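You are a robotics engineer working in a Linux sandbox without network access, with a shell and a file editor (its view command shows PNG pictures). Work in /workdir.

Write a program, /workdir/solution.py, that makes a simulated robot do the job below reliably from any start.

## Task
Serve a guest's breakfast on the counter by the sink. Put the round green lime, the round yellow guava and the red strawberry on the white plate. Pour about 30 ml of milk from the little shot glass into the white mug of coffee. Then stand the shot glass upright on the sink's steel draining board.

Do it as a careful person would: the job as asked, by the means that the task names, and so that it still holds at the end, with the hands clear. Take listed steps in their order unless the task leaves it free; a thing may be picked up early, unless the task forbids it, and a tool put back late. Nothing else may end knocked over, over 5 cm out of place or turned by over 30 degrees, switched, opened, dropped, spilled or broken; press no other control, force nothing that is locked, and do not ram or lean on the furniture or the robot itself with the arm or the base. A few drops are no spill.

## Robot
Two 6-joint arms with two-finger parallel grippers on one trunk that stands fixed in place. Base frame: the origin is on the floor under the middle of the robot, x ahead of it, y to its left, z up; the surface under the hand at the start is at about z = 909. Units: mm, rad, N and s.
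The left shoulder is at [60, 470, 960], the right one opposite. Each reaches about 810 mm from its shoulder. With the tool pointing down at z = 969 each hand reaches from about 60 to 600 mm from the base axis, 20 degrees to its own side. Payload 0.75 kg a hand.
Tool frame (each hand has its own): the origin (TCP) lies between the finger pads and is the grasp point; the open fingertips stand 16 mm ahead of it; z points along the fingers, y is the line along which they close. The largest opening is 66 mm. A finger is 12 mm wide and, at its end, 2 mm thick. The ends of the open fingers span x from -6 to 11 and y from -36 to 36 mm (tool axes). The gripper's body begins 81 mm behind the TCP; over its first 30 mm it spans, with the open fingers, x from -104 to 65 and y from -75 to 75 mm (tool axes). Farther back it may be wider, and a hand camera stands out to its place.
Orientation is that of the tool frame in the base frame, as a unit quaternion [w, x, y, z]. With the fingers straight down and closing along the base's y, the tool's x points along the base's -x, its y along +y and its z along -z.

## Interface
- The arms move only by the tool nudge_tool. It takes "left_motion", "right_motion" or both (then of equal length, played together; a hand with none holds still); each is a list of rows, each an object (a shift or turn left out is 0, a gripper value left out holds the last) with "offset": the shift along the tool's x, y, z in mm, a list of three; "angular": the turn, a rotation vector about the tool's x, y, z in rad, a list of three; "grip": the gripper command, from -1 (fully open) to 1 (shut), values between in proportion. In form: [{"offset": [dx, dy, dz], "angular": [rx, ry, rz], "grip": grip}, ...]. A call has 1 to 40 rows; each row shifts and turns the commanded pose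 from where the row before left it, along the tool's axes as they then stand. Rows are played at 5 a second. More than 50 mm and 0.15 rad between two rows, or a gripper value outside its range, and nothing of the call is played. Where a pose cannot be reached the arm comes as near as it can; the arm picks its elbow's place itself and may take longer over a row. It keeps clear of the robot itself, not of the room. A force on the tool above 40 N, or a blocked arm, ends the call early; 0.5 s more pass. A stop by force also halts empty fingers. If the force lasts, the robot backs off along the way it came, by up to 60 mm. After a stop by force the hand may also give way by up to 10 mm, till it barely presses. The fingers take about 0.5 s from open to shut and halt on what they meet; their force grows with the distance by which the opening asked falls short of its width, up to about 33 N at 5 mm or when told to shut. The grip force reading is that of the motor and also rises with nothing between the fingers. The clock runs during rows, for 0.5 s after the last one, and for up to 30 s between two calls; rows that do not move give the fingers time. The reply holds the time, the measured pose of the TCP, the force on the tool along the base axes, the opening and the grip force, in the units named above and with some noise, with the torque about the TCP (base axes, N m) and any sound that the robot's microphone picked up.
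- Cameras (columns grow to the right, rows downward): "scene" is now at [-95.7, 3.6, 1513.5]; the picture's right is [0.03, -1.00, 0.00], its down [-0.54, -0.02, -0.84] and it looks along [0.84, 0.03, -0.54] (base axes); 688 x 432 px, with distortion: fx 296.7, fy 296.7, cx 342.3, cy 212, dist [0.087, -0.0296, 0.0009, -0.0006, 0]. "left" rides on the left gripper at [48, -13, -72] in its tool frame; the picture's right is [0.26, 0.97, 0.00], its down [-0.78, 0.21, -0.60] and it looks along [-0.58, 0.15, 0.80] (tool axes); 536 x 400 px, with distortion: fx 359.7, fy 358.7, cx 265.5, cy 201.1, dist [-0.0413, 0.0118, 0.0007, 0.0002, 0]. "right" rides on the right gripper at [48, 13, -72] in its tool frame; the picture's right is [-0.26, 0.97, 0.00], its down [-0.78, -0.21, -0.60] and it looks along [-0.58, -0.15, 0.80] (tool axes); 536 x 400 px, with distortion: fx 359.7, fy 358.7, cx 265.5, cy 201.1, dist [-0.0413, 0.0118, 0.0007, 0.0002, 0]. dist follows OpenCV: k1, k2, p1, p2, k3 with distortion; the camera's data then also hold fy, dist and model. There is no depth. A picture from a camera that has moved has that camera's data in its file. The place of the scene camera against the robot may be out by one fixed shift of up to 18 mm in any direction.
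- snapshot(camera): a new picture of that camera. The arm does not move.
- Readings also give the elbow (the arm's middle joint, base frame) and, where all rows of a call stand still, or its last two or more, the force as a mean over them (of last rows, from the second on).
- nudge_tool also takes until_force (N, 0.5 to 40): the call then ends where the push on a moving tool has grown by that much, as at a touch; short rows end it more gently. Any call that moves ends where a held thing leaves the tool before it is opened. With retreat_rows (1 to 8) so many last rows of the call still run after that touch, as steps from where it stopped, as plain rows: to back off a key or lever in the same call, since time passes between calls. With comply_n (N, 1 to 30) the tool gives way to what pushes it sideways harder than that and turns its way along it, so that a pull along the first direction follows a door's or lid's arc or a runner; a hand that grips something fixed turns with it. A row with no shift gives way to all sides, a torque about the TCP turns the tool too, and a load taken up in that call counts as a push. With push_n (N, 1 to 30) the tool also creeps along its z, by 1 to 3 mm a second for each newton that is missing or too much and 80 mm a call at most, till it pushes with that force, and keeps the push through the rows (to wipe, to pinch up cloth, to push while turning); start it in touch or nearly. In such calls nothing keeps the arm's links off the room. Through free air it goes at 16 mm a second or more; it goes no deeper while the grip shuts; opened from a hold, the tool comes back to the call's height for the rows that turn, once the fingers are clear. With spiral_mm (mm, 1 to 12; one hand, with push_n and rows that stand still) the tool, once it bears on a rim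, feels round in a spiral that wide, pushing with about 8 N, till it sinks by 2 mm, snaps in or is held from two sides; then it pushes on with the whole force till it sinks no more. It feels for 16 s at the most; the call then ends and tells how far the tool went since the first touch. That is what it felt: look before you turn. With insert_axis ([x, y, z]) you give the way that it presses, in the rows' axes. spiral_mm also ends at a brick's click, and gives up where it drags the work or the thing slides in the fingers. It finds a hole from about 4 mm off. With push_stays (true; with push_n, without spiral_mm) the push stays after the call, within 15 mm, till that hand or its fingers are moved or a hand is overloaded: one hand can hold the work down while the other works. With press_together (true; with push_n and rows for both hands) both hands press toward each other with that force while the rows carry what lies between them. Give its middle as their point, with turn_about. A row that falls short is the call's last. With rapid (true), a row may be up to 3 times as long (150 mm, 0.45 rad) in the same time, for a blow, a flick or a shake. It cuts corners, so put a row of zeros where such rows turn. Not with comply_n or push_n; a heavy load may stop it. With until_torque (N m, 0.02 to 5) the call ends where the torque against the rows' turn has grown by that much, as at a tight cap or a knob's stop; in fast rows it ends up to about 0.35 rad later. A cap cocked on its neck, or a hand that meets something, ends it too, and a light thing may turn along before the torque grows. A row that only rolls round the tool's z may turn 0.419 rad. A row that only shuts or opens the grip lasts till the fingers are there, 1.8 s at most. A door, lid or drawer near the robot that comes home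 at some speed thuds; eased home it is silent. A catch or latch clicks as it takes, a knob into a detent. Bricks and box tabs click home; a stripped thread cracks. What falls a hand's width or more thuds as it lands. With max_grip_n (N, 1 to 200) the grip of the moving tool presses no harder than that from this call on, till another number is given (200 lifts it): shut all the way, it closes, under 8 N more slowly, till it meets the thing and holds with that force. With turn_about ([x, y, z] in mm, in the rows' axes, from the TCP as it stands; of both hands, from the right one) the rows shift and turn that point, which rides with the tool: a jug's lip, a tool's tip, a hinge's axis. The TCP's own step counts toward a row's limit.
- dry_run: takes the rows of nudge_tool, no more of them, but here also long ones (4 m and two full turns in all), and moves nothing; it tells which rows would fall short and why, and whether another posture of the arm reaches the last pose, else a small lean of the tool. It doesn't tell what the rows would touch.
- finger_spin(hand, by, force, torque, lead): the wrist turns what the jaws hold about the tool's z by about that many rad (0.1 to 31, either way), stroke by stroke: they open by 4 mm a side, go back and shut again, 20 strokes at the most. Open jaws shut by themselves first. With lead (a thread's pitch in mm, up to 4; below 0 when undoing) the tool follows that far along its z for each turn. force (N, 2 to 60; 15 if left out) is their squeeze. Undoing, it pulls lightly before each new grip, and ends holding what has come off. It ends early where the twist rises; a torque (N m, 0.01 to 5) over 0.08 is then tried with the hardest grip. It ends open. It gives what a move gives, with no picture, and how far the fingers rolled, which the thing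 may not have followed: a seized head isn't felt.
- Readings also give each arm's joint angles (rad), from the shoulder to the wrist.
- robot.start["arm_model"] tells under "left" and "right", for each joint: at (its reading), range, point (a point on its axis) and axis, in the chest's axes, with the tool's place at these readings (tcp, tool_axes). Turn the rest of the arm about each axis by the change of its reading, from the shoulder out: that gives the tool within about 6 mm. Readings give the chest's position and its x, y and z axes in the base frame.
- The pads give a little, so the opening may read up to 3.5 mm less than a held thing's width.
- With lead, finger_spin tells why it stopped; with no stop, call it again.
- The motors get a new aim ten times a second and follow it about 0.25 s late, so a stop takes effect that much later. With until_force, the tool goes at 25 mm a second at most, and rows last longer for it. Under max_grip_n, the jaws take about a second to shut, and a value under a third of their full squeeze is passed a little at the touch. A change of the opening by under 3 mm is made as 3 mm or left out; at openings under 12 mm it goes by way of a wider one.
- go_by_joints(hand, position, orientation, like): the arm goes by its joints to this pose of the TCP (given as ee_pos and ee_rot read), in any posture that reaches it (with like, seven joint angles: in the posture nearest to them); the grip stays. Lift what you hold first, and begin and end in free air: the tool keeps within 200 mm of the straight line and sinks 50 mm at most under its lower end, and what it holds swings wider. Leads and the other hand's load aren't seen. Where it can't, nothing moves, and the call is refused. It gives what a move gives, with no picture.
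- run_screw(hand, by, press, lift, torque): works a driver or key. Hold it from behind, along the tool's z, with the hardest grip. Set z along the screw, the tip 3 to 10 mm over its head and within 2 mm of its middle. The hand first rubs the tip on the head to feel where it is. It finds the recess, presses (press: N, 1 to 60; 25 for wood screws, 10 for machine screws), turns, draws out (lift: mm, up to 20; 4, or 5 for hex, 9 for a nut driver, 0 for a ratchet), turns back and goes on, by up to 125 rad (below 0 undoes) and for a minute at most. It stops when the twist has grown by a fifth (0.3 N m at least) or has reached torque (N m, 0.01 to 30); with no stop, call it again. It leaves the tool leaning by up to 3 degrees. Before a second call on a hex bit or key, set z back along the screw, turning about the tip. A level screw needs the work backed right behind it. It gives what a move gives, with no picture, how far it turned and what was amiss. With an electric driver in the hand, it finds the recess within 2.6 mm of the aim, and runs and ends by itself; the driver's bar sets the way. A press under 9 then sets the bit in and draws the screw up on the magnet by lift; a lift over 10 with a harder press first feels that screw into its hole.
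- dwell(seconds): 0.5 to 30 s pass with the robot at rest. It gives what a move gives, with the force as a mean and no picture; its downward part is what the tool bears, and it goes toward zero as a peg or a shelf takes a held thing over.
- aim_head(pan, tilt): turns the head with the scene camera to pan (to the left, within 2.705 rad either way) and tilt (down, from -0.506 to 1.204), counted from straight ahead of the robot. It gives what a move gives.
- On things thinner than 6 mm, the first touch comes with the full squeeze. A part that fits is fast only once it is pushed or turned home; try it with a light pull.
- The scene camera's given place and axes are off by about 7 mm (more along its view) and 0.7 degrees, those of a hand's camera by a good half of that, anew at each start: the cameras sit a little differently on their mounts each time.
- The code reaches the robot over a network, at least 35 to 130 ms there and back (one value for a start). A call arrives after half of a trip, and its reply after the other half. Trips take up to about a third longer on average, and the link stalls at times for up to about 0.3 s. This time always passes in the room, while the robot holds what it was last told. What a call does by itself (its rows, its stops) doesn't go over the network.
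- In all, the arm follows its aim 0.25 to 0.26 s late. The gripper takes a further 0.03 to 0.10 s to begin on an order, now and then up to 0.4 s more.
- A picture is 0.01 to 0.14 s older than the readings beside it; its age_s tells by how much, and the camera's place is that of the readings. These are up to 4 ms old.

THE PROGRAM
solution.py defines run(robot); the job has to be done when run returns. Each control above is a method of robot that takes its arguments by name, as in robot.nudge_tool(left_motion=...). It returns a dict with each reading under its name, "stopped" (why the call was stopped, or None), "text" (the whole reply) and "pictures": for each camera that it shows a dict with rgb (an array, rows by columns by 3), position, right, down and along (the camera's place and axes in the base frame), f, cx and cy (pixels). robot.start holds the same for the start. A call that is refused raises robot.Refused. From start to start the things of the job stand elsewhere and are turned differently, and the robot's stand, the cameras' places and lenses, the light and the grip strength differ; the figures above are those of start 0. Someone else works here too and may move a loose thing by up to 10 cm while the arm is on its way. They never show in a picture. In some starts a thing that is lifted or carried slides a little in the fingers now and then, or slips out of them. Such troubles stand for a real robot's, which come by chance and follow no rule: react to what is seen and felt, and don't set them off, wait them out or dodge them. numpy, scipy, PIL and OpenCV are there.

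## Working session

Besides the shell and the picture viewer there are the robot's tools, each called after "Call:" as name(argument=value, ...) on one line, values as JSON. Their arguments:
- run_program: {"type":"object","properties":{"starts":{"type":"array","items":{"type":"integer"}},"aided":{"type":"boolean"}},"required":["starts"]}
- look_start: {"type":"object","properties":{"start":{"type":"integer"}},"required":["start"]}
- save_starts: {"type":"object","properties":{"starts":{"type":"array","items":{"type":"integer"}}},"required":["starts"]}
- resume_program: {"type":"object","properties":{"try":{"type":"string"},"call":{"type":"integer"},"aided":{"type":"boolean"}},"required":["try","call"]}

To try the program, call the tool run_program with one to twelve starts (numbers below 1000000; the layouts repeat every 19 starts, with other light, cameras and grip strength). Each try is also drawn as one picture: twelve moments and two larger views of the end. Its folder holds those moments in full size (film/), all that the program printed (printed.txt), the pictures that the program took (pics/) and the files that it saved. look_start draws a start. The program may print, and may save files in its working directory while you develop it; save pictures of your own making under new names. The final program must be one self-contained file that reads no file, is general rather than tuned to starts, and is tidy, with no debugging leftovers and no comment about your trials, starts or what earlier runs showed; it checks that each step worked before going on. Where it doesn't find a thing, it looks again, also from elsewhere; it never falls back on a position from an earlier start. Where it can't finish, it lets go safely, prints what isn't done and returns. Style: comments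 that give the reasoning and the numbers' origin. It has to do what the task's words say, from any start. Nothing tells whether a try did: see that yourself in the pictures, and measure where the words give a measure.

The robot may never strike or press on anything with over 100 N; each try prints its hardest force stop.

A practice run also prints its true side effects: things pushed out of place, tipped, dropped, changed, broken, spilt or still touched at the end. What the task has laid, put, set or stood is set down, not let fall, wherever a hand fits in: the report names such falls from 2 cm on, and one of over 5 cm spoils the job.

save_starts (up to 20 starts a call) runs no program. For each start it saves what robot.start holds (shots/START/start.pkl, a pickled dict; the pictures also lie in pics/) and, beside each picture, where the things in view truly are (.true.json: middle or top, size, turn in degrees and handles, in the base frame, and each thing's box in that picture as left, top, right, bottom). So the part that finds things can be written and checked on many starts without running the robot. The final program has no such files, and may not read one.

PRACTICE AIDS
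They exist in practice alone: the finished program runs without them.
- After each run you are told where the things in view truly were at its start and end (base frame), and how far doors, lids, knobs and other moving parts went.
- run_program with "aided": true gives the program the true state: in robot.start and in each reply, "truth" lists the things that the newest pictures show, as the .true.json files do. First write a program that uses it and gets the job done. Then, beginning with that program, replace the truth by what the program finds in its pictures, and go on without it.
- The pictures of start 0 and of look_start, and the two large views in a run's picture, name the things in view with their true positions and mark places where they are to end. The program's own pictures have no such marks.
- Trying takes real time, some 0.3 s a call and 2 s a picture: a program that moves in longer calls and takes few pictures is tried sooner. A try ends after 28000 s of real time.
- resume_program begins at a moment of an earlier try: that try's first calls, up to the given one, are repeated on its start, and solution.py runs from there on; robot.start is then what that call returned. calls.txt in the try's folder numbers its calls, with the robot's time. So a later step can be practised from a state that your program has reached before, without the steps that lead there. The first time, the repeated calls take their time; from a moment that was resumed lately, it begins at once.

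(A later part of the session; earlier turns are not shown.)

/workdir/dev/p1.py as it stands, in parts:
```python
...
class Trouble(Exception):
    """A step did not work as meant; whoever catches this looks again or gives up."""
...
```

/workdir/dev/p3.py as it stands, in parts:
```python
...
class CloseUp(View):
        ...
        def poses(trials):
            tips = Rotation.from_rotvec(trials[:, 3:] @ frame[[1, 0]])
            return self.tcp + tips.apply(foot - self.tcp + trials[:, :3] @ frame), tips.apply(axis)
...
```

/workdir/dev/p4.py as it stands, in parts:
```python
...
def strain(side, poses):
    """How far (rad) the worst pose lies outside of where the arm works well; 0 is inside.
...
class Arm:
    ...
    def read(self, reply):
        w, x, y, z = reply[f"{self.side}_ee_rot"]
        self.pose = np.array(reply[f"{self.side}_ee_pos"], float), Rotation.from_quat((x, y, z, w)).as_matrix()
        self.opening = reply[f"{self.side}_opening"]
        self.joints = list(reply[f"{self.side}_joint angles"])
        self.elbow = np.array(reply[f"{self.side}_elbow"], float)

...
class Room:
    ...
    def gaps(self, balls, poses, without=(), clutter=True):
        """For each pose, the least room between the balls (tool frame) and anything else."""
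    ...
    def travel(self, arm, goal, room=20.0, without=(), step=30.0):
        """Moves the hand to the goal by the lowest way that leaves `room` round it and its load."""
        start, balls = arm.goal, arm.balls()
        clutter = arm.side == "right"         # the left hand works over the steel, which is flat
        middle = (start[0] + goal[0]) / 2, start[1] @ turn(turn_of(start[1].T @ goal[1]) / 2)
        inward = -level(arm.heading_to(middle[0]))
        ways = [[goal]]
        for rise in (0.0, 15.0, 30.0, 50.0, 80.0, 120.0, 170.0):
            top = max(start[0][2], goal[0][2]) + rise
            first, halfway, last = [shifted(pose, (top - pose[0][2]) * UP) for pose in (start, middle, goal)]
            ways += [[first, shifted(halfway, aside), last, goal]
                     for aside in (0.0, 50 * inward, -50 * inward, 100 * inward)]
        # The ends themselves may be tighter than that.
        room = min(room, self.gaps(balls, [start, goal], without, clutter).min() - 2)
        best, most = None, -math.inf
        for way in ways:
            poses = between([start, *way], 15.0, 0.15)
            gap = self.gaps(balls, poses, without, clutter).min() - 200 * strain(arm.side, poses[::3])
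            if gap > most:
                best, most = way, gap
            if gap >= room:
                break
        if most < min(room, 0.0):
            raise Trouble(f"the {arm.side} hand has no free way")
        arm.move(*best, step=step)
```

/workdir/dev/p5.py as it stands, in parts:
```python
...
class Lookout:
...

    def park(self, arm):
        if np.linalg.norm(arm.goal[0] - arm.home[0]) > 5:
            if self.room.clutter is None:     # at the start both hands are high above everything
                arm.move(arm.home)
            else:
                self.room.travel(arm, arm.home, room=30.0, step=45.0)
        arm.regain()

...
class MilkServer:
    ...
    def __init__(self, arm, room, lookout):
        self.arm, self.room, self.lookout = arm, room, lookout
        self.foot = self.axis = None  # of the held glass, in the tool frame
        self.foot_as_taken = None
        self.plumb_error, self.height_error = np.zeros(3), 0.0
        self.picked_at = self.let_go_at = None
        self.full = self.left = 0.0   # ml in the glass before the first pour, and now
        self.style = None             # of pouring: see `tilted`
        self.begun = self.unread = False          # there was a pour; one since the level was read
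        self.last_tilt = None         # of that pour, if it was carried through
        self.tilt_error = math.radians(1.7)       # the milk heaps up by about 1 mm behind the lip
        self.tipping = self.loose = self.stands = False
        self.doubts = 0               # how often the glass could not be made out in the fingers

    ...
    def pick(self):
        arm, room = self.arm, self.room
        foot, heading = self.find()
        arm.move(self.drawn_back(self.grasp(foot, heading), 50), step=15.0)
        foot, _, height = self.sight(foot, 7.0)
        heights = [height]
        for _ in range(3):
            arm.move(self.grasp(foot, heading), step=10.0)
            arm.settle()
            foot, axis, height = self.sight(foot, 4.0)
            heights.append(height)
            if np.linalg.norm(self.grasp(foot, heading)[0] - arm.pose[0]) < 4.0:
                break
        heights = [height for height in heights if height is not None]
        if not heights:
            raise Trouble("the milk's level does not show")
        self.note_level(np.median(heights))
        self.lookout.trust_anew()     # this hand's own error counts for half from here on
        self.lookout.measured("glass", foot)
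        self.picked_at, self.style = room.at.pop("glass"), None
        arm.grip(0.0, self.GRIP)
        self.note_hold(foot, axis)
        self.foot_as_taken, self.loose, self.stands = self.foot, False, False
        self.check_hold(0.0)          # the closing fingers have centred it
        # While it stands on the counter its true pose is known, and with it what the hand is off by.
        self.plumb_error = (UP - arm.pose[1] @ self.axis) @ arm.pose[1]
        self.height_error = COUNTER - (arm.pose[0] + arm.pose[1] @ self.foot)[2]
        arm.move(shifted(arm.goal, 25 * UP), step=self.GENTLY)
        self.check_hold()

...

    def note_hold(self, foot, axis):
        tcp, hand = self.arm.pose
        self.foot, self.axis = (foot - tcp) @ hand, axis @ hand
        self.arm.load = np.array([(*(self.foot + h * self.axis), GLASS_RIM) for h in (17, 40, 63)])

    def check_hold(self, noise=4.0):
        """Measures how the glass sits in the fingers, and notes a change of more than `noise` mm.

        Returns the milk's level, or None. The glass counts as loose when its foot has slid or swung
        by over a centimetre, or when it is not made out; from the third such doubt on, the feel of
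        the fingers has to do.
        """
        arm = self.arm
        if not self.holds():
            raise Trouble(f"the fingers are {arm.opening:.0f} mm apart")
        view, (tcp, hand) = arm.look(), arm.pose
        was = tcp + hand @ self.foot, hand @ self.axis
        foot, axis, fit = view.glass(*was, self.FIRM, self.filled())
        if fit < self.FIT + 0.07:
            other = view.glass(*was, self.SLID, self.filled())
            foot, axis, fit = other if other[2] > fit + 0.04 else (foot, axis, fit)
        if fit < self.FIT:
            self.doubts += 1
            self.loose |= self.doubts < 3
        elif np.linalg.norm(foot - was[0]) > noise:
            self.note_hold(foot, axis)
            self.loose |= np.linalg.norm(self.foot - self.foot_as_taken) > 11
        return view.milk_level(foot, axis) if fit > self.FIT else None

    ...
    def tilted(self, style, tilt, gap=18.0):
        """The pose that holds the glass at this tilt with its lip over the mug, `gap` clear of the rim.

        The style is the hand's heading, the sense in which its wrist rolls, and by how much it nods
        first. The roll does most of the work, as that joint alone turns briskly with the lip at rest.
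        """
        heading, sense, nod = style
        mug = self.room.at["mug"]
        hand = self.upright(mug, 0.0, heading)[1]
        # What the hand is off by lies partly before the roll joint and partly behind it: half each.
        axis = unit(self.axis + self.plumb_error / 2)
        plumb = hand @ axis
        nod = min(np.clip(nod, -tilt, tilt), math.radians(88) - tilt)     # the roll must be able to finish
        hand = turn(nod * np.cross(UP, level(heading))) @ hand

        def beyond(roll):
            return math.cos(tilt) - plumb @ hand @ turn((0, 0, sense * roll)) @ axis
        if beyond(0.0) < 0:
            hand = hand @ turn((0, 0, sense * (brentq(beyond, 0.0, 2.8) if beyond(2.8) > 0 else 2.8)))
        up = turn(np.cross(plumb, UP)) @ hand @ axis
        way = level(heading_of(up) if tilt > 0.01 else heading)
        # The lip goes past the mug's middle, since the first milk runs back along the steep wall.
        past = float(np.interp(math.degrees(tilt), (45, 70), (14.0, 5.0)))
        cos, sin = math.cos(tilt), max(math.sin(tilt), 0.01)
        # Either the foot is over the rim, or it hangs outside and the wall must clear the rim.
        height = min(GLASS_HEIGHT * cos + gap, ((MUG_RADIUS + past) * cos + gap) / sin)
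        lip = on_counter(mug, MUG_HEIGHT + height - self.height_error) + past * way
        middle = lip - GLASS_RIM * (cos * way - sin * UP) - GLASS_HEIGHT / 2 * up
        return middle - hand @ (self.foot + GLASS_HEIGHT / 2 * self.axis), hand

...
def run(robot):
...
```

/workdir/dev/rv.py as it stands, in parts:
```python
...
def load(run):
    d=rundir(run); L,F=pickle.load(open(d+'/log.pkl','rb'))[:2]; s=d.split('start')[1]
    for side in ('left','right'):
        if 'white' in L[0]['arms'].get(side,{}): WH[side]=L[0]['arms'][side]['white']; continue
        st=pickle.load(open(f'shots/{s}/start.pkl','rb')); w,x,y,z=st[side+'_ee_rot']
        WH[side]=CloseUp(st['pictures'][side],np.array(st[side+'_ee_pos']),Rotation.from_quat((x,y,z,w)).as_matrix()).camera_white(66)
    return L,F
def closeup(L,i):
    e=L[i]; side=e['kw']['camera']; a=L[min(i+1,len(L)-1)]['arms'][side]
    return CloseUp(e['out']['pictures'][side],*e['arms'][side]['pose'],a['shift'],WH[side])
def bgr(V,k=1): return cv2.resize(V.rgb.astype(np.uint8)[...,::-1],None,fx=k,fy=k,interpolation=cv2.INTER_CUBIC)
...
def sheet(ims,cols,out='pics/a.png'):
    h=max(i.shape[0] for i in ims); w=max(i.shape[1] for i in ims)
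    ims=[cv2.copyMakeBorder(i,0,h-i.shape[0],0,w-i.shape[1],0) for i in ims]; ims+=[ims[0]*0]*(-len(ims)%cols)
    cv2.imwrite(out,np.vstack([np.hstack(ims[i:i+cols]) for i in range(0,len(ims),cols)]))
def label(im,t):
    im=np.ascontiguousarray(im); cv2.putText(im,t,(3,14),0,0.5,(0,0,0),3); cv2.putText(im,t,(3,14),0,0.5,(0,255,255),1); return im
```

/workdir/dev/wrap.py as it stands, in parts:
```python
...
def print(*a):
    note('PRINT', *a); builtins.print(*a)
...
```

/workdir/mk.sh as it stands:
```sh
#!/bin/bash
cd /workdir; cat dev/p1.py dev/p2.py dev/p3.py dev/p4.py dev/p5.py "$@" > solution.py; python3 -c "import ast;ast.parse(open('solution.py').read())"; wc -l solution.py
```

View /workdir/runs/025_start44/film.png

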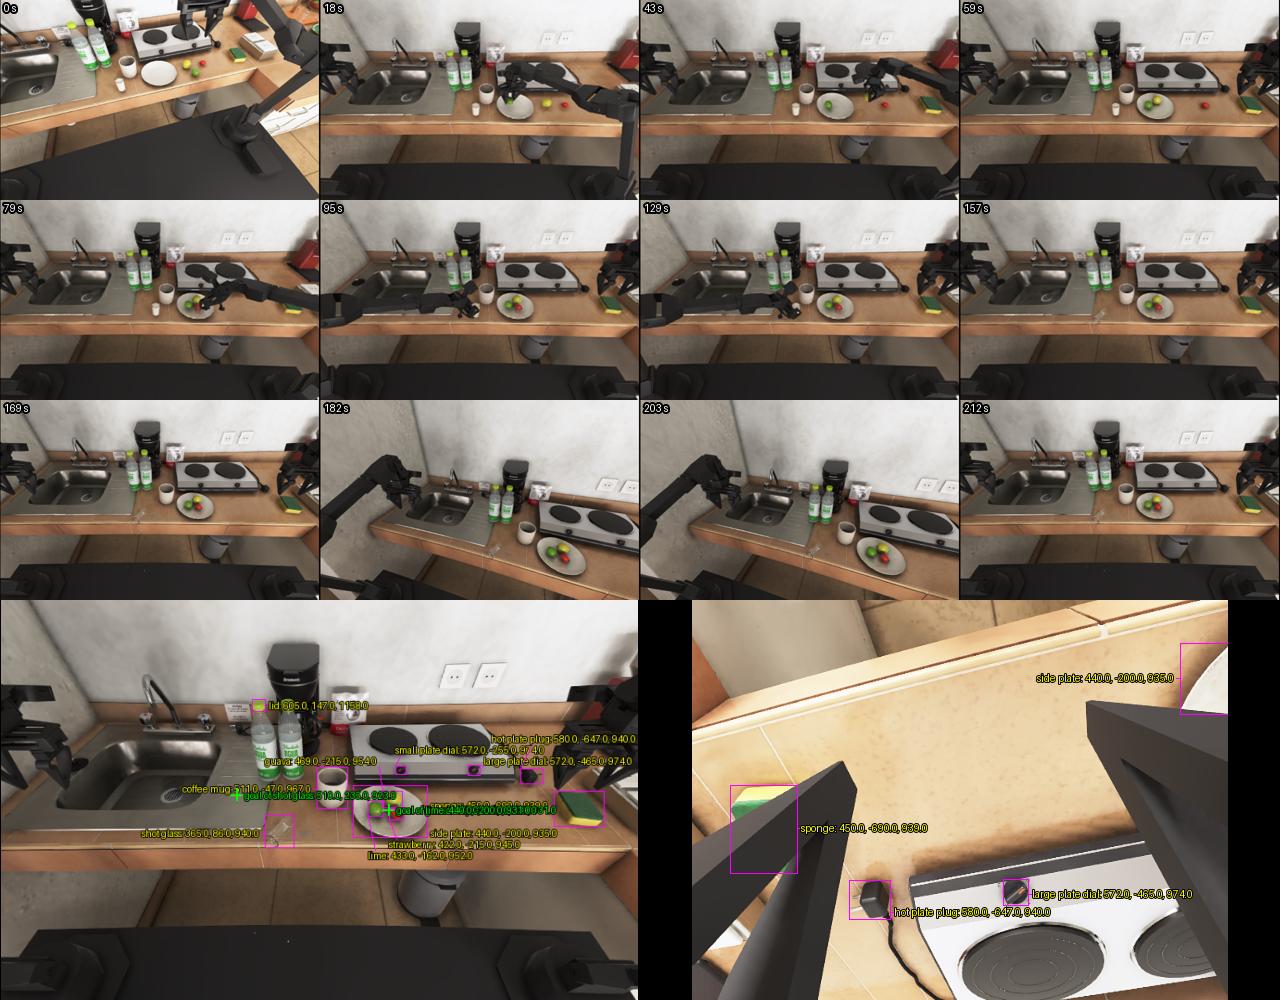

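```bash
cd /workdir && cat > /tmp/a.py <<'E'
exec(open('dev/rv.py').read())
for run,rng,pics in(('25.44',list(range(77,88))+list(range(111,120)),(79,81,85,113,115)),('25.36',range(100,126),(102,104,106,113,116,123))):
    L,F=load(run); print(run)
    for i in rng:
        e=L[i]; o=e['out']
        if 'left_opening' in o: print(i+1,e['name'],len(e['kw'].get('left_motion',[])),'t',o['t'],'open',o['left_opening'],'gf',o['left_grip_force'],'tcp',np.round(o['left_ee_pos']),'F',o['left_ft_force'],e['truth'].get('glass'),e['truth'].get('tilt'))
    globals()['I'+run[-2:]]=[label(bgr(closeup(L,i),0.85),f'{run}:{i+1}') for i in pics]
sheet(I44+I36,4)
E
python3 /tmp/a.py
```

```text
25.44
79 nudge_tool 1 t 95.4 open 35.5 gf 19.3 tcp [387.  15. 971.] F [-7.2, 11.4, 0.5] [383.  10. 963.] 0
81 nudge_tool 4 t 97.1 open 36.7 gf 0.2 tcp [385.  16. 994.] F [1.8, -0.2, -9.4] [382.  12. 963.] 1
83 nudge_tool 1 t 98.4 open 35.9 gf 19.1 tcp [ 382.   18. 1005.] F [12.1, -14.2, -1.6] [379.  11. 972.] 4
84 nudge_tool 2 t 99.4 open 35.9 gf 19.4 tcp [ 386.   13. 1028.] F [-3.4, 3.5, -8.1] [384.   6. 995.] 4
85 nudge_tool 1 t 100.3 open 35.9 gf 19.0 tcp [ 386.   13. 1028.] F [-3.0, 2.9, -7.7] [384.   6. 996.] 4
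87 nudge_tool 1 t 101.8 open 35.9 gf 19.0 tcp [ 386.   15. 1023.] F [-8.7, 14.4, -4.8] [384.  10. 990.] 1
88 nudge_tool 1 t 102.6 open 35.9 gf 18.2 tcp [ 387.   14. 1021.] F [2.8, -1.4, 5.5] [384.   9. 989.] 1
113 nudge_tool 1 t 131.8 open 33.5 gf 18.7 tcp [389.  13. 971.] F [-7.2, 10.4, -0.8] [385.   9. 963.] 0
115 nudge_tool 4 t 133.5 open 33.5 gf 17.8 tcp [387.  16. 994.] F [0.7, -0.7, -10.4] [383.  12. 985.] 1
117 nudge_tool 28 t 138.4 open 0.0 gf 1.8 tcp [4.120e+02 1.000e+00 1.082e+03] F [4.2, -6.0, 4.8] [365.  86. 940.] 89
118 nudge_tool 3 t 139.7 open 0.0 gf 2.4 tcp [4.110e+02 1.000e+00 1.115e+03] F [-8.3, 10.2, -9.2] [365.  86. 940.] 89
119 nudge_tool 1 t 141.8 open 65.9 gf 0.0 tcp [4.120e+02 1.000e+00 1.116e+03] F [5.7, -7.6, 5.8] [365.  86. 940.] 89
120 nudge_tool 5 t 143.4 open 65.9 gf 0.0 tcp [ 383.   39. 1150.] F [11.2, -14.8, 6.8] [365.  86. 940.] 89
25.36
102 nudge_tool 1 t 113.7 open 33.9 gf 18.4 tcp [496.  99. 977.] F [-7.1, 9.9, 0.0] [498. 105. 963.] 1
104 nudge_tool 4 t 115.5 open 33.6 gf 18.8 tcp [496.  97. 999.] F [0.1, -0.2, -9.8] [498. 103. 986.] 2
106 nudge_tool 28 t 122.6 open 33.3 gf 19.3 tcp [ 556.  196. 1087.] F [19.4, -10.7, 5.1] [ 559.  198. 1076.] 5
109 nudge_tool 20 t 127.8 open 33.0 gf 19.3 tcp [ 594.  194. 1056.] F [-19.4, 8.9, -7.0] [ 604.  196. 1050.] 74
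110 dwell 0 t 129.3 open 33.0 gf 19.1 tcp [ 594.  193. 1055.] F [-17.9, 10.0, -6.9] [ 604.  195. 1050.] 74
112 nudge_tool 20 t 134.1 open 32.6 gf 17.8 tcp [ 556.  197. 1084.] F [-11.5, 6.7, -4.2] [ 560.  198. 1076.] 7
113 dwell 0 t 135.7 open 32.6 gf 17.9 tcp [ 557.  197. 1084.] F [-9.9, 7.5, -3.3] [ 560.  198. 1076.] 7
115 nudge_tool 1 t 136.8 open 32.6 gf 18.4 tcp [ 554.  197. 1082.] F [-17.0, 10.1, -9.5] [ 557.  198. 1073.] 2
116 nudge_tool 1 t 137.7 open 32.6 gf 18.3 tcp [ 554.  197. 1085.] F [-16.7, 10.4, -9.1] [ 557.  199. 1077.] 2
119 nudge_tool 23 t 143.4 open 32.6 gf 17.9 tcp [ 594.  188. 1049.] F [23.2, -11.4, 5.7] [ 600.  189. 1043.] 68
120 dwell 0 t 144.8 open 32.6 gf 18.1 tcp [ 594.  188. 1049.] F [21.9, -10.8, 5.9] [ 600.  189. 1042.] 68
122 nudge_tool 23 t 150.2 open 32.6 gf 18.2 tcp [ 554.  197. 1080.] F [-8.8, 6.2, -4.7] [ 557.  199. 1071.] 2
123 dwell 0 t 151.8 open 32.6 gf 17.9 tcp [ 554.  197. 1080.] F [-8.8, 7.7, -4.2] [ 557.  198. 1072.] 2
125 nudge_tool 1 t 153.0 open 32.6 gf 18.0 tcp [ 555.  196. 1092.] F [-17.5, 11.5, -9.7] [ 558.  197. 1083.] 3
126 nudge_tool 8 t 155.2 open 32.6 gf 18.2 tcp [ 488.   95. 1087.] F [-13.2, 17.1, -7.9] [ 491.  100. 1077.] 4
```

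View /workdir/pics/a.png

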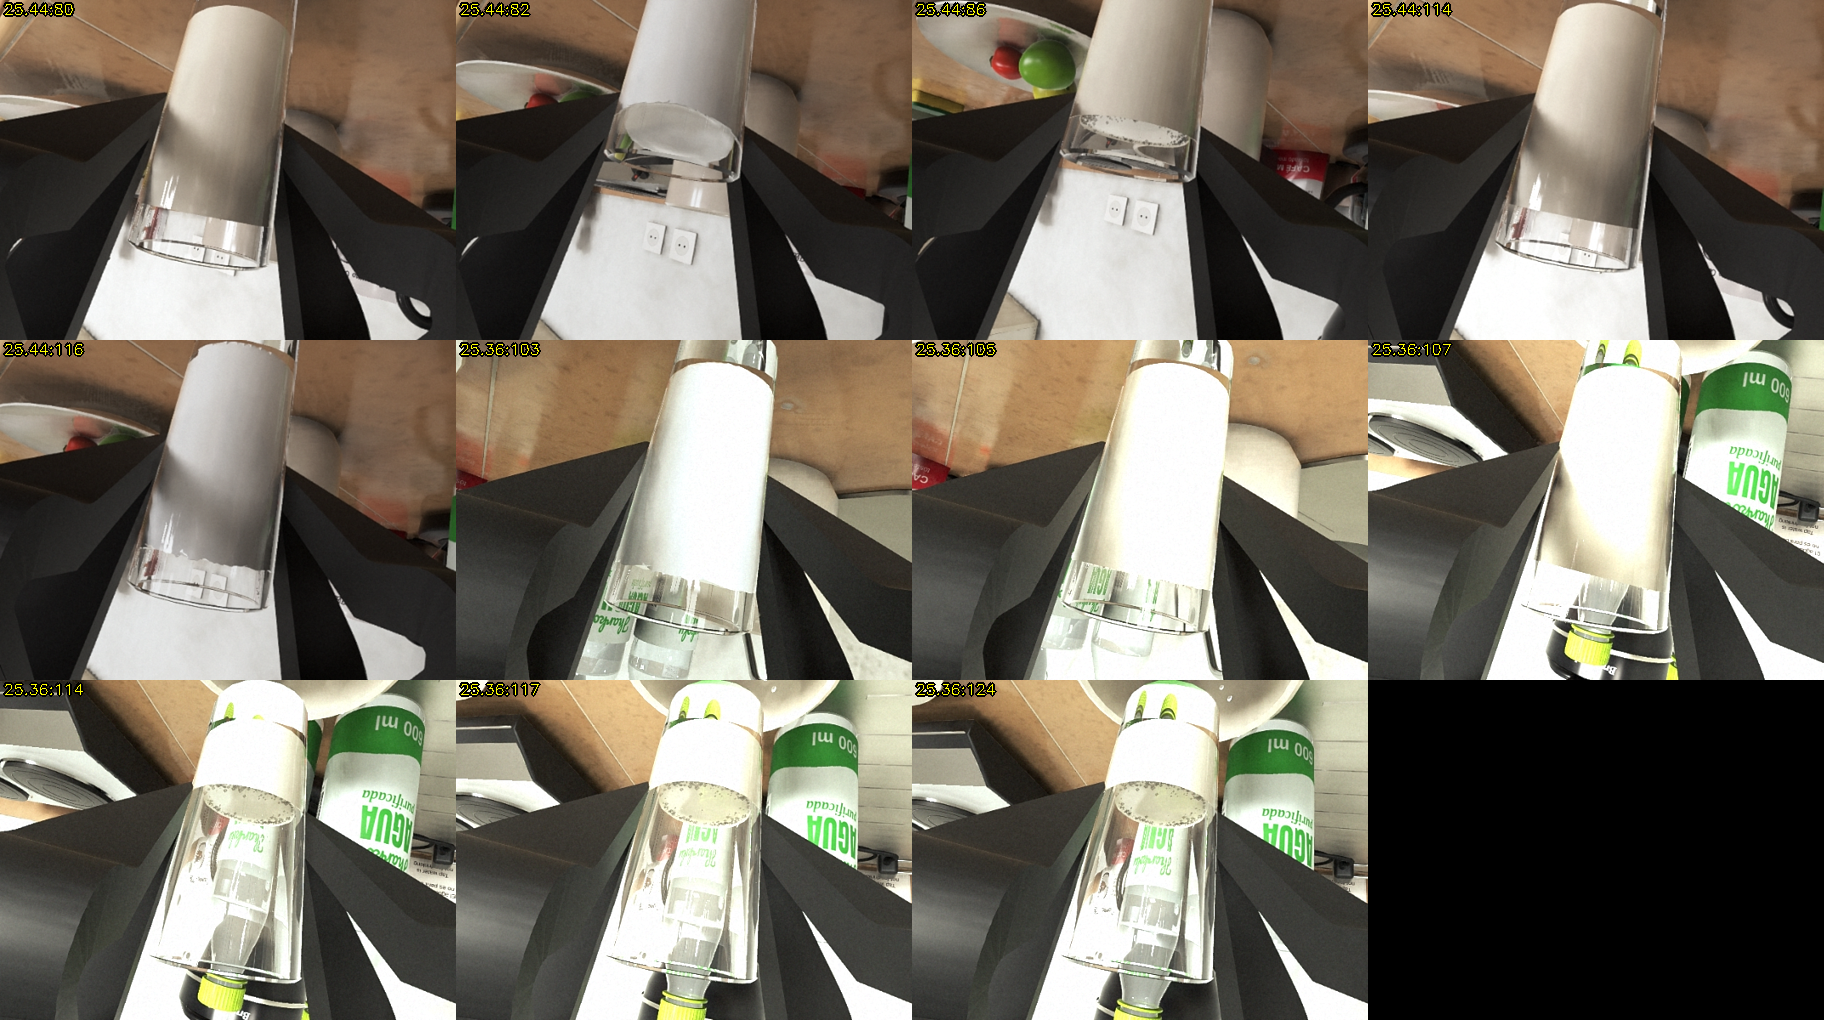

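```bash
cd /workdir && cat > dev/thold.py <<'E'
exec(open('dev/rv.py').read())
for d in sum([sorted(glob.glob(f'runs/{int(r):03d}_*')) for r in sys.argv[1:]],[]):
    L,F=pickle.load(open(d+'/log.pkl','rb')); out=[]
    for f in F:
        if f['kind']!='glass': continue
        a=L[f['call']]['arms']['left']
        if a['opening']>50: 
            continue
        foot,ax,fit=f['result']; ft=(foot-f['tcp'])@f['hand']; ax=ax@f['hand']
        p=np.array([3,0,8.]); h=(p-ft)@ax; n=np.cross((0,1,0),ax)
        out.append('%.1f|h%.0f o%+.0f c%.0f'%(a['opening'],h,(ft-p)@n,math.degrees(math.acos(-ax[2]))))
    gf=[e['out']['left_grip_force'] for e in L if 'left_opening' in e['out'] and 27<e['out']['left_opening']<39]
    gr=[e['out']['right_grip_force'] for e in L if 'right_opening' in e['out'] and len(e['kw'].get('right_motion',[]))>1 and e['out']['right_opening']<47]
    print(d[5:],' '.join(out),'| gf',min(gf or [0]),'right',np.sort(gr)[:3])
E
python3 dev/thold.py 21 25
```

```text
021_start24 34.2|h45 o-0 c46 34.2|h45 o-1 c46 34.2|h45 o-0 c46 33.8|h45 o-0 c47 33.8|h45 o-1 c44 | gf 17.2 right [0.  3.4 3.7]
021_start32 35.2|h46 o+2 c44 35.2|h46 o+1 c43 35.2|h46 o+1 c41 35.2|h46 o+1 c43 35.0|h45 o+3 c44 35.0|h46 o+2 c43 | gf 17.1 right [0.  2.6 2.8]
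021_start33 33.8|h46 o-1 c43 33.8|h45 o-1 c43 33.8|h46 o-2 c43 33.6|h45 o-1 c43 33.6|h45 o-1 c43 | gf 19.0 right [0.1 1.6 3.6]
021_start35 35.4|h44 o-2 c45 35.4|h44 o-3 c44 34.6|h44 o-3 c44 33.8|h43 o-4 c44 33.8|h44 o-4 c44 33.8|h44 o-3 c44 33.3|h43 o-4 c45 33.3|h44 o-7 c44 | gf 16.5 right [0.  0.1 1.9]
021_start36 33.9|h46 o+1 c44 33.9|h44 o-3 c38 33.9|h46 o+1 c44 33.9|h46 o+0 c44 33.9|h46 o-0 c43 35.8|h43 o-1 c43 35.8|h45 o-1 c35 35.8|h44 o-2 c35 35.8|h44 o-1 c36 | gf 17.8 right [0.1 4.2 4.2]
021_start37 33.7|h45 o-3 c43 33.7|h45 o-3 c43 33.7|h45 o-3 c43 33.5|h45 o-3 c41 33.5|h45 o-2 c41 33.3|h44 o-2 c37 33.3|h44 o-3 c35 33.3|h44 o-3 c37 | gf 18.7 right [0.1 4.3 4.5]
025_start36 33.9|h39 o-3 c40 33.6|h37 o-4 c40 33.3|h36 o-3 c38 32.6|h35 o+0 c34 32.6|h34 o-0 c35 32.6|h38 o+2 c31 | gf 17.7 right [0.  3.9 4.1]
025_start38 35.3|h43 o-2 c44 35.3|h43 o-2 c44 35.3|h43 o-2 c44 35.3|h43 o-2 c44 35.3|h43 o-3 c44 | gf 18.2 right [0.1 4.  4.4]
025_start39 35.0|h45 o-5 c43 35.0|h45 o-6 c43 35.0|h45 o-6 c43 35.0|h45 o-6 c43 35.0|h45 o-6 c43 35.0|h45 o-6 c43 35.0|h45 o-6 c43 35.0|h42 o-5 c37 | gf 20.2 right [0.1 2.7 3. ]
025_start40 34.5|h45 o-6 c43 34.5|h43 o-9 c35 34.5|h45 o-6 c43 34.5|h45 o-6 c43 34.2|h45 o-6 c43 34.2|h45 o-6 c43 34.2|h45 o-6 c43 34.2|h45 o-7 c43 | gf 18.9 right [0.1 4.3 4.3]
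025_start41 33.5|h42 o+1 c45 33.5|h42 o+1 c44 33.5|h42 o+1 c44 33.3|h42 o+1 c44 33.3|h42 o+2 c45 | gf 17.1 right [0.1 2.5 2.6]
025_start42 34.0|h46 o-7 c41 34.0|h46 o-7 c42 34.0|h46 o-7 c41 34.0|h47 o-9 c41 34.0|h46 o-9 c42 34.0|h46 o-9 c41 34.0|h46 o-6 c42 34.0|h47 o-7 c41 34.0|h45 o-9 c37 | gf 18.5 right [0.1 3.5 3.6]
025_start43 34.2|h45 o+0 c47 34.2|h44 o+0 c47 34.2|h44 o+1 c47 33.4|h44 o+1 c45 33.4|h44 o+1 c46 | gf 18.8 right [0.1 3.7 4. ]
025_start44 35.5|h45 o-0 c45 36.7|h51 o-0 c46 36.7|h59 o-3 c49 35.9|h57 o-4 c47 35.9|h70 o-1 c46 33.5|h44 o-1 c45 33.5|h44 o-1 c45 | gf 0.2 right [0.  3.8 3.9]
```

```bash
cd /workdir && cat > dev/ed.py <<'E'
def edit(path):
    global s,P; P=path; s=open(path).read()
def save(): open(P,'w').write(s)
def rep(a,b,new):
    global s
    i=s.index(a); j=s.index(b,i); s=s[:i]+new+s[j:]
def sub(a,b):
    global s
    assert s.count(a)==1,(a,s.count(a)); s=s.replace(a,b)
E
python3 - <<'E'
exec(open('dev/ed.py').read())
edit('dev/p4.py')
sub('''        # The ends themselves may be tighter than that.
''','''        # The ends themselves may be tighter than that, and harder to reach than the arm likes.
''')
sub('''        best, most = None, -math.inf
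''','''        best, most, excused = None, -math.inf, strain(arm.side, [start, goal])
''')
sub('''            gap = self.gaps(balls, poses, without, clutter).min() - 200 * strain(arm.side, poses[::3])
''','''            gap = (self.gaps(balls, poses, without, clutter).min()
                   - 200 * max(strain(arm.side, poses[::3]) - excused, 0))
''')
save()
edit('dev/p5.py')
sub("        self.foot_as_taken = None\n","")
sub("self.foot_as_taken, self.loose, self.stands = self.foot, False, False","self.loose = self.stands = False")
sub('''        Returns the milk's level, or None. The glass counts as loose when its foot has slid or swung
        by over a centimetre, or when it is not made out; from the third such doubt on, the feel of
        the fingers has to do.
''','''        Returns the milk's level, or None. A glass that is not made out counts as loose; from the
        third such doubt on, the feel of the fingers has to do.
''')
sub('''            self.loose |= np.linalg.norm(self.foot - self.foot_as_taken) > 11
''','''            self.loose |= not self.sits_well()
''')
sub('''    def note_hold(self, foot, axis):''','''    def sits_well(self):
        """It may slide by 12 mm and swing by 16 degrees, but not creep out to the fingertips."""
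        from_pads = self.foot + self.GRIP_HEIGHT * self.axis - self.ON_PADS
        outward, swing = np.cross((0, 1, 0), self.axis), math.acos(-self.axis[2]) - self.PITCH
        return abs(from_pads @ self.axis) < 12 and from_pads @ outward < 6 and abs(swing) < math.radians(16)

    def note_hold(self, foot, axis):''')
sub('''        nod = min(np.clip(nod, -tilt, tilt), math.radians(88) - tilt)     # the roll must be able to finish
''','''        # Rolling swings the glass round a cone, whose last 6 degrees of tilt would come too slowly.
        nod = min(np.clip(nod, -tilt, tilt), 2 * math.acos(-axis[2]) - math.radians(6) - tilt)
''')
sub('''    def park(self, arm):
        if np.linalg.norm(arm.goal[0] - arm.home[0]) > 5:''','''    def park(self, arm):
        if len(arm.load):             # on the way the hand turns, which would empty a glass
            raise Trouble(f"the {arm.side} hand is not empty")
        if np.linalg.norm(arm.goal[0] - arm.home[0]) > 5:''')
save()
E
./mk.sh dev/wrap.py dev/x_milk.py; cat dev/x_milk.py; sed -n 70,79p runs/025_start36/calls.txt; grep -n "survey" runs/025_start36/notes.txt runs/025_start44/notes.txt runs/021_start37/notes.txt | cut -c1-60
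```

```text
1663 solution.py

def _run(robot):
    start = dict(robot._r.dwell(seconds=0.5))
    start["pictures"] = {s: robot._r.snapshot(camera=s)["pictures"][s] for s in ("left", "right")}
    robot.start = start
    room = Room()
    left, right = Arm(robot, "left"), Arm(robot, "right")
    lookout = Lookout(robot, room, left, right)
    milk = MilkServer(left, room, lookout)
    milk.serve()
    print(milk.poured(), milk.stands)
70 81.7 s nudge_tool
71 82.8 s nudge_tool
72 85.6 s nudge_tool
73 86.8 s aim_head
74 86.9 s snapshot
75 88.5 s aim_head
76 88.7 s snapshot
77 91.8 s nudge_tool
78 91.9 s snapshot
79 94.0 s nudge_tool
runs/025_start36/notes.txt:1:  4 survey bo [12,27] pl [2,23]
runs/025_start36/notes.txt:10: 27 survey bo [11,17] pl [1,11
runs/025_start36/notes.txt:19: 52 survey bo [12,3] pl [2,-1]
runs/025_start36/notes.txt:28: 74 survey bo [12,5] pl [2,-1]
runs/025_start36/notes.txt:29: 76 survey bo [12,4] pl [2,-1]
runs/025_start36/notes.txt:57:143 survey bo [11,4] pl [1,-1]
runs/025_start44/notes.txt:1:  5 survey bo [-2,7] pl [-7,8] 
runs/025_start44/notes.txt:10: 28 survey bo [2,3] pl [-3,4] 
runs/025_start44/notes.txt:19: 51 survey bo [6,-1] pl [1,1] 
runs/025_start44/notes.txt:28: 69 survey bo [7,-1] pl [2,1] 
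runs/025_start44/notes.txt:29: 71 survey bo [7,-1] pl [2,1] 
runs/025_start44/notes.txt:42:105 survey bo [5,1] pl [0,3] m
runs/025_start44/notes.txt:51:124 survey bo [5,1] pl [1,3] m
runs/025_start44/notes.txt:54:136 survey bo [5,1] pl [1,3] m
runs/025_start44/notes.txt:56:146 survey bo [5,1] pl [0,3] m
runs/025_start44/notes.txt:58:156 survey bo [5,1] pl [0,2] m
runs/025_start44/notes.txt:60:166 survey bo [5,1] pl [0,3] m
runs/025_start44/notes.txt:62:176 survey bo [5,1] pl [0,2] m
runs/025_start44/notes.txt:64:181 survey bo [5,1] pl [0,3] m
runs/021_start37/notes.txt:1:  5 survey mu [-3,2] pl [-6,6] 
runs/021_start37/notes.txt:10: 28 survey mu [2,2] pl [-1,5] 
runs/021_start37/notes.txt:19: 46 survey mu [6,1] pl [3,5] g
runs/021_start37/notes.txt:28: 64 survey mu [6,0] pl [4,3] g
runs/021_start37/notes.txt:29: 66 survey mu [6,0] pl [4,3] g
runs/021_start37/notes.txt:50:113 survey mu [5,-4] pl [2,1] 
```

```bash
cd /workdir && sed -i 's/math.acos(-self.axis\[2\]) - self.PITCH/math.asin(-self.axis[2]) - self.PITCH/' dev/p5.py && echo "MilkServer.GRIP = 32" > /tmp/g.py && ./mk.sh dev/wrap.py dev/x_milk.py /tmp/g.py
```

```text
1664 solution.py
```

Call:
resume_program(try="025_start36", call=74, aided=true)

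```text
start 36: the program ran to its end; ended at 212 s after 104 calls; force stops 0; side effects: none; picture: runs/026_start36/film.png
truly, at the start (base frame, mm): strawberry middle [556.0, -436.0, 937.0], turned -57.0 degrees; side plate top [531.0, -60.0, 931.0], turned 180.0 degrees; guava middle [568.0, -276.0, 946.0], turned 44.0 degrees; lime middle [490.0, -340.0, 944.0], turned 161.0 degrees; shot glass middle [500.0, 100.0, 963.0], turned -8.0 degrees; coffee mug middle [554.0, 215.0, 967.0], turned 92.0 degrees; draining board top [610.0, 335.0, 923.0], turned -90.0 degrees; sponge middle [550.0, -590.0, 939.0]; large plate dial middle [672.0, -365.0, 974.0], turned to 0.0 degrees (shut 0.0, open 240.0); hot plate plug middle [680.0, -546.0, 940.0], turned 104.0 degrees
truly, at the end (base frame, mm): strawberry middle [508.0, -78.0, 947.0], turned 27.0 degrees; side plate top [531.0, -60.0, 931.0], turned 179.0 degrees; guava middle [547.0, -67.0, 953.0], turned 70.0 degrees; lime middle [508.0, -32.0, 952.0], turned 92.0 degrees; shot glass middle [615.0, 350.0, 963.0], turned -41.0 degrees; coffee mug middle [554.0, 215.0, 967.0], turned 92.0 degrees; draining board top [610.0, 335.0, 923.0], turned -90.0 degrees; water bottle middle [705.0, 247.0, 1043.0], turned -115.0 degrees; lid middle [705.0, 247.0, 1158.0], turned -115.0 degrees; water bottle middle [712.0, 172.0, 1043.0], turned -85.0 degrees; lid middle [712.0, 172.0, 1158.0], turned -85.0 degrees; sponge middle [550.0, -590.0, 939.0]; coffee jug middle [857.0, 149.0, 1013.0], turned -128.0 degrees; tap spout middle [887.0, 596.0, 1097.0], turned to 0.0 degrees (shut -60.0, open 45.0); large plate dial middle [672.0, -365.0, 974.0], turned to 0.0 degrees (shut 0.0, open 240.0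); coffee maker plug middle [976.0, 406.0, 940.0], turned -83.0 degrees
truly, parts that move: large plate dial turns from 0 (shut) to 240 (open) degrees: 0 at the start, 0 to 0 on the way, 0 at the end; small plate dial turns from 0 (shut) to 240 (open) degrees: 0 at the start, 0 to 0 on the way, 0 at the end; coffee maker lid turns from 0 (shut) to 88 (open) degrees: -0 at the start, -0 to -0 on the way, -0 at the end; tap spout turns from -60 (shut) to 45 (open) degrees: 0 at the start, 0 to 0 on the way, 0 at the end
Trying again with the glass: the milk's level is in doubt.
30.706851864236274 True
```

Call:
resume_program(try="021_start37", call=64, aided=true)

```text
start 37: the program ran to its end; ended at 145 s after 55 calls; force stops 0; side effects: none; picture: runs/027_start37/film.png
truly, at the start (base frame, mm): strawberry middle [284.0, -464.0, 937.0], turned 43.0 degrees; side plate top [327.0, -210.0, 931.0], turned 94.0 degrees; guava middle [408.0, -479.0, 946.0], turned -121.0 degrees; lime middle [305.0, -405.0, 944.0], turned -88.0 degrees; shot glass middle [353.0, 93.0, 963.0], turned 146.0 degrees; coffee mug middle [382.0, -28.0, 967.0], turned -153.0 degrees; draining board top [410.0, 235.0, 923.0], turned -90.0 degrees; side plate middle [327.0, -210.0, 935.0], turned 94.0 degrees; small plate dial middle [472.0, -255.0, 974.0], turned to 0.0 degrees (shut 0.0, open 240.0); large plate dial middle [472.0, -465.0, 974.0], turned to 0.0 degrees (shut 0.0, open 240.0); lid middle [505.0, 147.0, 1158.0], turned -115.0 degrees; tap spout middle [687.0, 496.0, 1097.0], turned to 0.0 degrees (shut -60.0, open 45.0); water bottle middle [505.0, 147.0, 1043.0], turned -115.0 degrees; hot plate middle [590.0, -350.0, 957.0], turned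 -90.0 degrees; sink stopper middle [550.0, 765.0, 937.0], turned -90.0 degrees
truly, at the end (base frame, mm): strawberry middle [308.0, -222.0, 945.0], turned 57.0 degrees; side plate top [327.0, -210.0, 931.0], turned 94.0 degrees; guava middle [360.0, -218.0, 954.0], turned -169.0 degrees; lime middle [323.0, -170.0, 952.0], turned -98.0 degrees; shot glass middle [417.0, 243.0, 963.0], turned 168.0 degrees; coffee mug middle [382.0, -28.0, 967.0], turned -153.0 degrees; draining board top [410.0, 235.0, 923.0], turned -90.0 degrees; water bottle middle [505.0, 147.0, 1043.0], turned -115.0 degrees; lid middle [505.0, 147.0, 1158.0], turned -115.0 degrees; large plate dial middle [472.0, -465.0, 974.0], turned to 0.0 degrees (shut 0.0, open 240.0); water bottle middle [512.0, 72.0, 1043.0], turned -85.0 degrees; lid middle [512.0, 72.0, 1158.0], turned -85.0 degrees; sponge middle [350.0, -690.0, 939.0]; hot plate plug middle [480.0, -647.0, 940.0], turned 104.0 degrees; small plate dial middle [472.0, -255.0, 974.0], turned to 0.0 degrees (shut 0.0, open 240.0); side plate middle [327.0, -210.0, 935.0], turned 94.0 degrees
truly, parts that move: small plate dial turns from 0 (shut) to 240 (open) degrees: 0 at the start, 0 to 0 on the way, 0 at the end; large plate dial turns from 0 (shut) to 240 (open) degrees: 0 at the start, 0 to 0 on the way, 0 at the end; tap spout turns from -60 (shut) to 45 (open) degrees: 0 at the start, 0 to 0 on the way, 0 at the end
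30.64833823395434 True
```

```bash
cd /workdir && echo "MilkServer.GRIP = 11" > /tmp/g.py && ./mk.sh dev/wrap.py dev/x_milk.py /tmp/g.py
```

```text
1664 solution.py
```

Call:
resume_program(try="025_start36", call=74, aided=true)

```text
start 36: the program ran to its end; ended at 192 s after 85 calls; force stops 0; side effects: none; picture: runs/028_start36/film.png
truly, at the start (base frame, mm): strawberry middle [556.0, -436.0, 937.0], turned -57.0 degrees; side plate top [531.0, -60.0, 931.0], turned 180.0 degrees; guava middle [568.0, -276.0, 946.0], turned 44.0 degrees; lime middle [490.0, -340.0, 944.0], turned 161.0 degrees; shot glass middle [500.0, 100.0, 963.0], turned -8.0 degrees; coffee mug middle [554.0, 215.0, 967.0], turned 92.0 degrees; draining board top [610.0, 335.0, 923.0], turned -90.0 degrees; sponge middle [550.0, -590.0, 939.0]; large plate dial middle [672.0, -365.0, 974.0], turned to 0.0 degrees (shut 0.0, open 240.0); hot plate plug middle [680.0, -546.0, 940.0], turned 104.0 degrees
truly, at the end (base frame, mm): strawberry middle [508.0, -78.0, 947.0], turned 27.0 degrees; side plate top [531.0, -60.0, 931.0], turned 179.0 degrees; guava middle [547.0, -67.0, 953.0], turned 70.0 degrees; lime middle [508.0, -32.0, 952.0], turned 92.0 degrees; shot glass middle [618.0, 353.0, 963.0], turned -61.0 degrees; coffee mug middle [554.0, 215.0, 967.0], turned 92.0 degrees; draining board top [610.0, 335.0, 923.0], turned -90.0 degrees; water bottle middle [705.0, 247.0, 1043.0], turned -115.0 degrees; lid middle [705.0, 247.0, 1158.0], turned -115.0 degrees; water bottle middle [712.0, 172.0, 1043.0], turned -85.0 degrees; lid middle [712.0, 172.0, 1158.0], turned -85.0 degrees; sponge middle [550.0, -590.0, 939.0]; coffee jug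 middle [857.0, 149.0, 1013.0], turned -128.0 degrees; tap spout middle [887.0, 596.0, 1097.0], turned to 0.0 degrees (shut -60.0, open 45.0); large plate dial middle [672.0, -365.0, 974.0], turned to 0.0 degrees (shut 0.0, open 240.0); coffee maker plug middle [976.0, 406.0, 940.0], turned -83.0 degrees
truly, parts that move: large plate dial turns from 0 (shut) to 240 (open) degrees: 0 at the start, 0 to 0 on the way, 0 at the end; small plate dial turns from 0 (shut) to 240 (open) degrees: 0 at the start, 0 to 0 on the way, 0 at the end; coffee maker lid turns from 0 (shut) to 88 (open) degrees: -0 at the start, -0 to -0 on the way, -0 at the end; tap spout turns from -60 (shut) to 45 (open) degrees: 0 at the start, 0 to 0 on the way, 0 at the end
Trying again with the glass: the left hand has no free way.
29.563592147507443 True
```

Call:
resume_program(try="021_start37", call=64, aided=true)

```text
start 37: the program ran to its end; ended at 163 s after 74 calls; force stops 0; side effects: none; picture: runs/029_start37/film.png
truly, at the start (base frame, mm): strawberry middle [284.0, -464.0, 937.0], turned 43.0 degrees; side plate top [327.0, -210.0, 931.0], turned 94.0 degrees; guava middle [408.0, -479.0, 946.0], turned -121.0 degrees; lime middle [305.0, -405.0, 944.0], turned -88.0 degrees; shot glass middle [353.0, 93.0, 963.0], turned 146.0 degrees; coffee mug middle [382.0, -28.0, 967.0], turned -153.0 degrees; draining board top [410.0, 235.0, 923.0], turned -90.0 degrees; side plate middle [327.0, -210.0, 935.0], turned 94.0 degrees; small plate dial middle [472.0, -255.0, 974.0], turned to 0.0 degrees (shut 0.0, open 240.0); large plate dial middle [472.0, -465.0, 974.0], turned to 0.0 degrees (shut 0.0, open 240.0); lid middle [505.0, 147.0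, 1158.0], turned -115.0 degrees; tap spout middle [687.0, 496.0, 1097.0], turned to 0.0 degrees (shut -60.0, open 45.0); water bottle middle [505.0, 147.0, 1043.0], turned -115.0 degrees; hot plate middle [590.0, -350.0, 957.0], turned -90.0 degrees; sink stopper middle [550.0, 765.0, 937.0], turned -90.0 degrees
truly, at the end (base frame, mm): strawberry middle [308.0, -222.0, 945.0], turned 57.0 degrees; side plate top [327.0, -210.0, 931.0], turned 94.0 degrees; guava middle [360.0, -218.0, 954.0], turned -169.0 degrees; lime middle [323.0, -170.0, 952.0], turned -98.0 degrees; shot glass middle [421.0, 244.0, 963.0], turned 169.0 degrees; coffee mug middle [382.0, -28.0, 967.0], turned -153.0 degrees; draining board top [410.0, 235.0, 923.0], turned -90.0 degrees; water bottle middle [505.0, 147.0, 1043.0], turned -115.0 degrees; lid middle [505.0, 147.0, 1158.0], turned -115.0 degrees; large plate dial middle [472.0, -465.0, 974.0], turned to 0.0 degrees (shut 0.0, open 240.0); water bottle middle [512.0, 72.0, 1043.0], turned -85.0 degrees; lid middle [512.0, 72.0, 1158.0], turned -85.0 degrees; sponge middle [350.0, -690.0, 939.0]; hot plate plug middle [480.0, -647.0, 940.0], turned 104.0 degrees; small plate dial middle [472.0, -255.0, 974.0], turned to 0.0 degrees (shut 0.0, open 240.0); side plate middle [327.0, -210.0, 935.0], turned 94.0 degrees
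truly, parts that move: small plate dial turns from 0 (shut) to 240 (open) degrees: 0 at the start, 0 to 0 on the way, 0 at the end; large plate dial turns from 0 (shut) to 240 (open) degrees: 0 at the start, 0 to 0 on the way, 0 at the end; tap spout turns from -60 (shut) to 45 (open) degrees: 0 at the start, 0 to 0 on the way, 0 at the end
Trying again with the glass: it does not sit in the fingers as it was taken.
28.360243955818824 True
```

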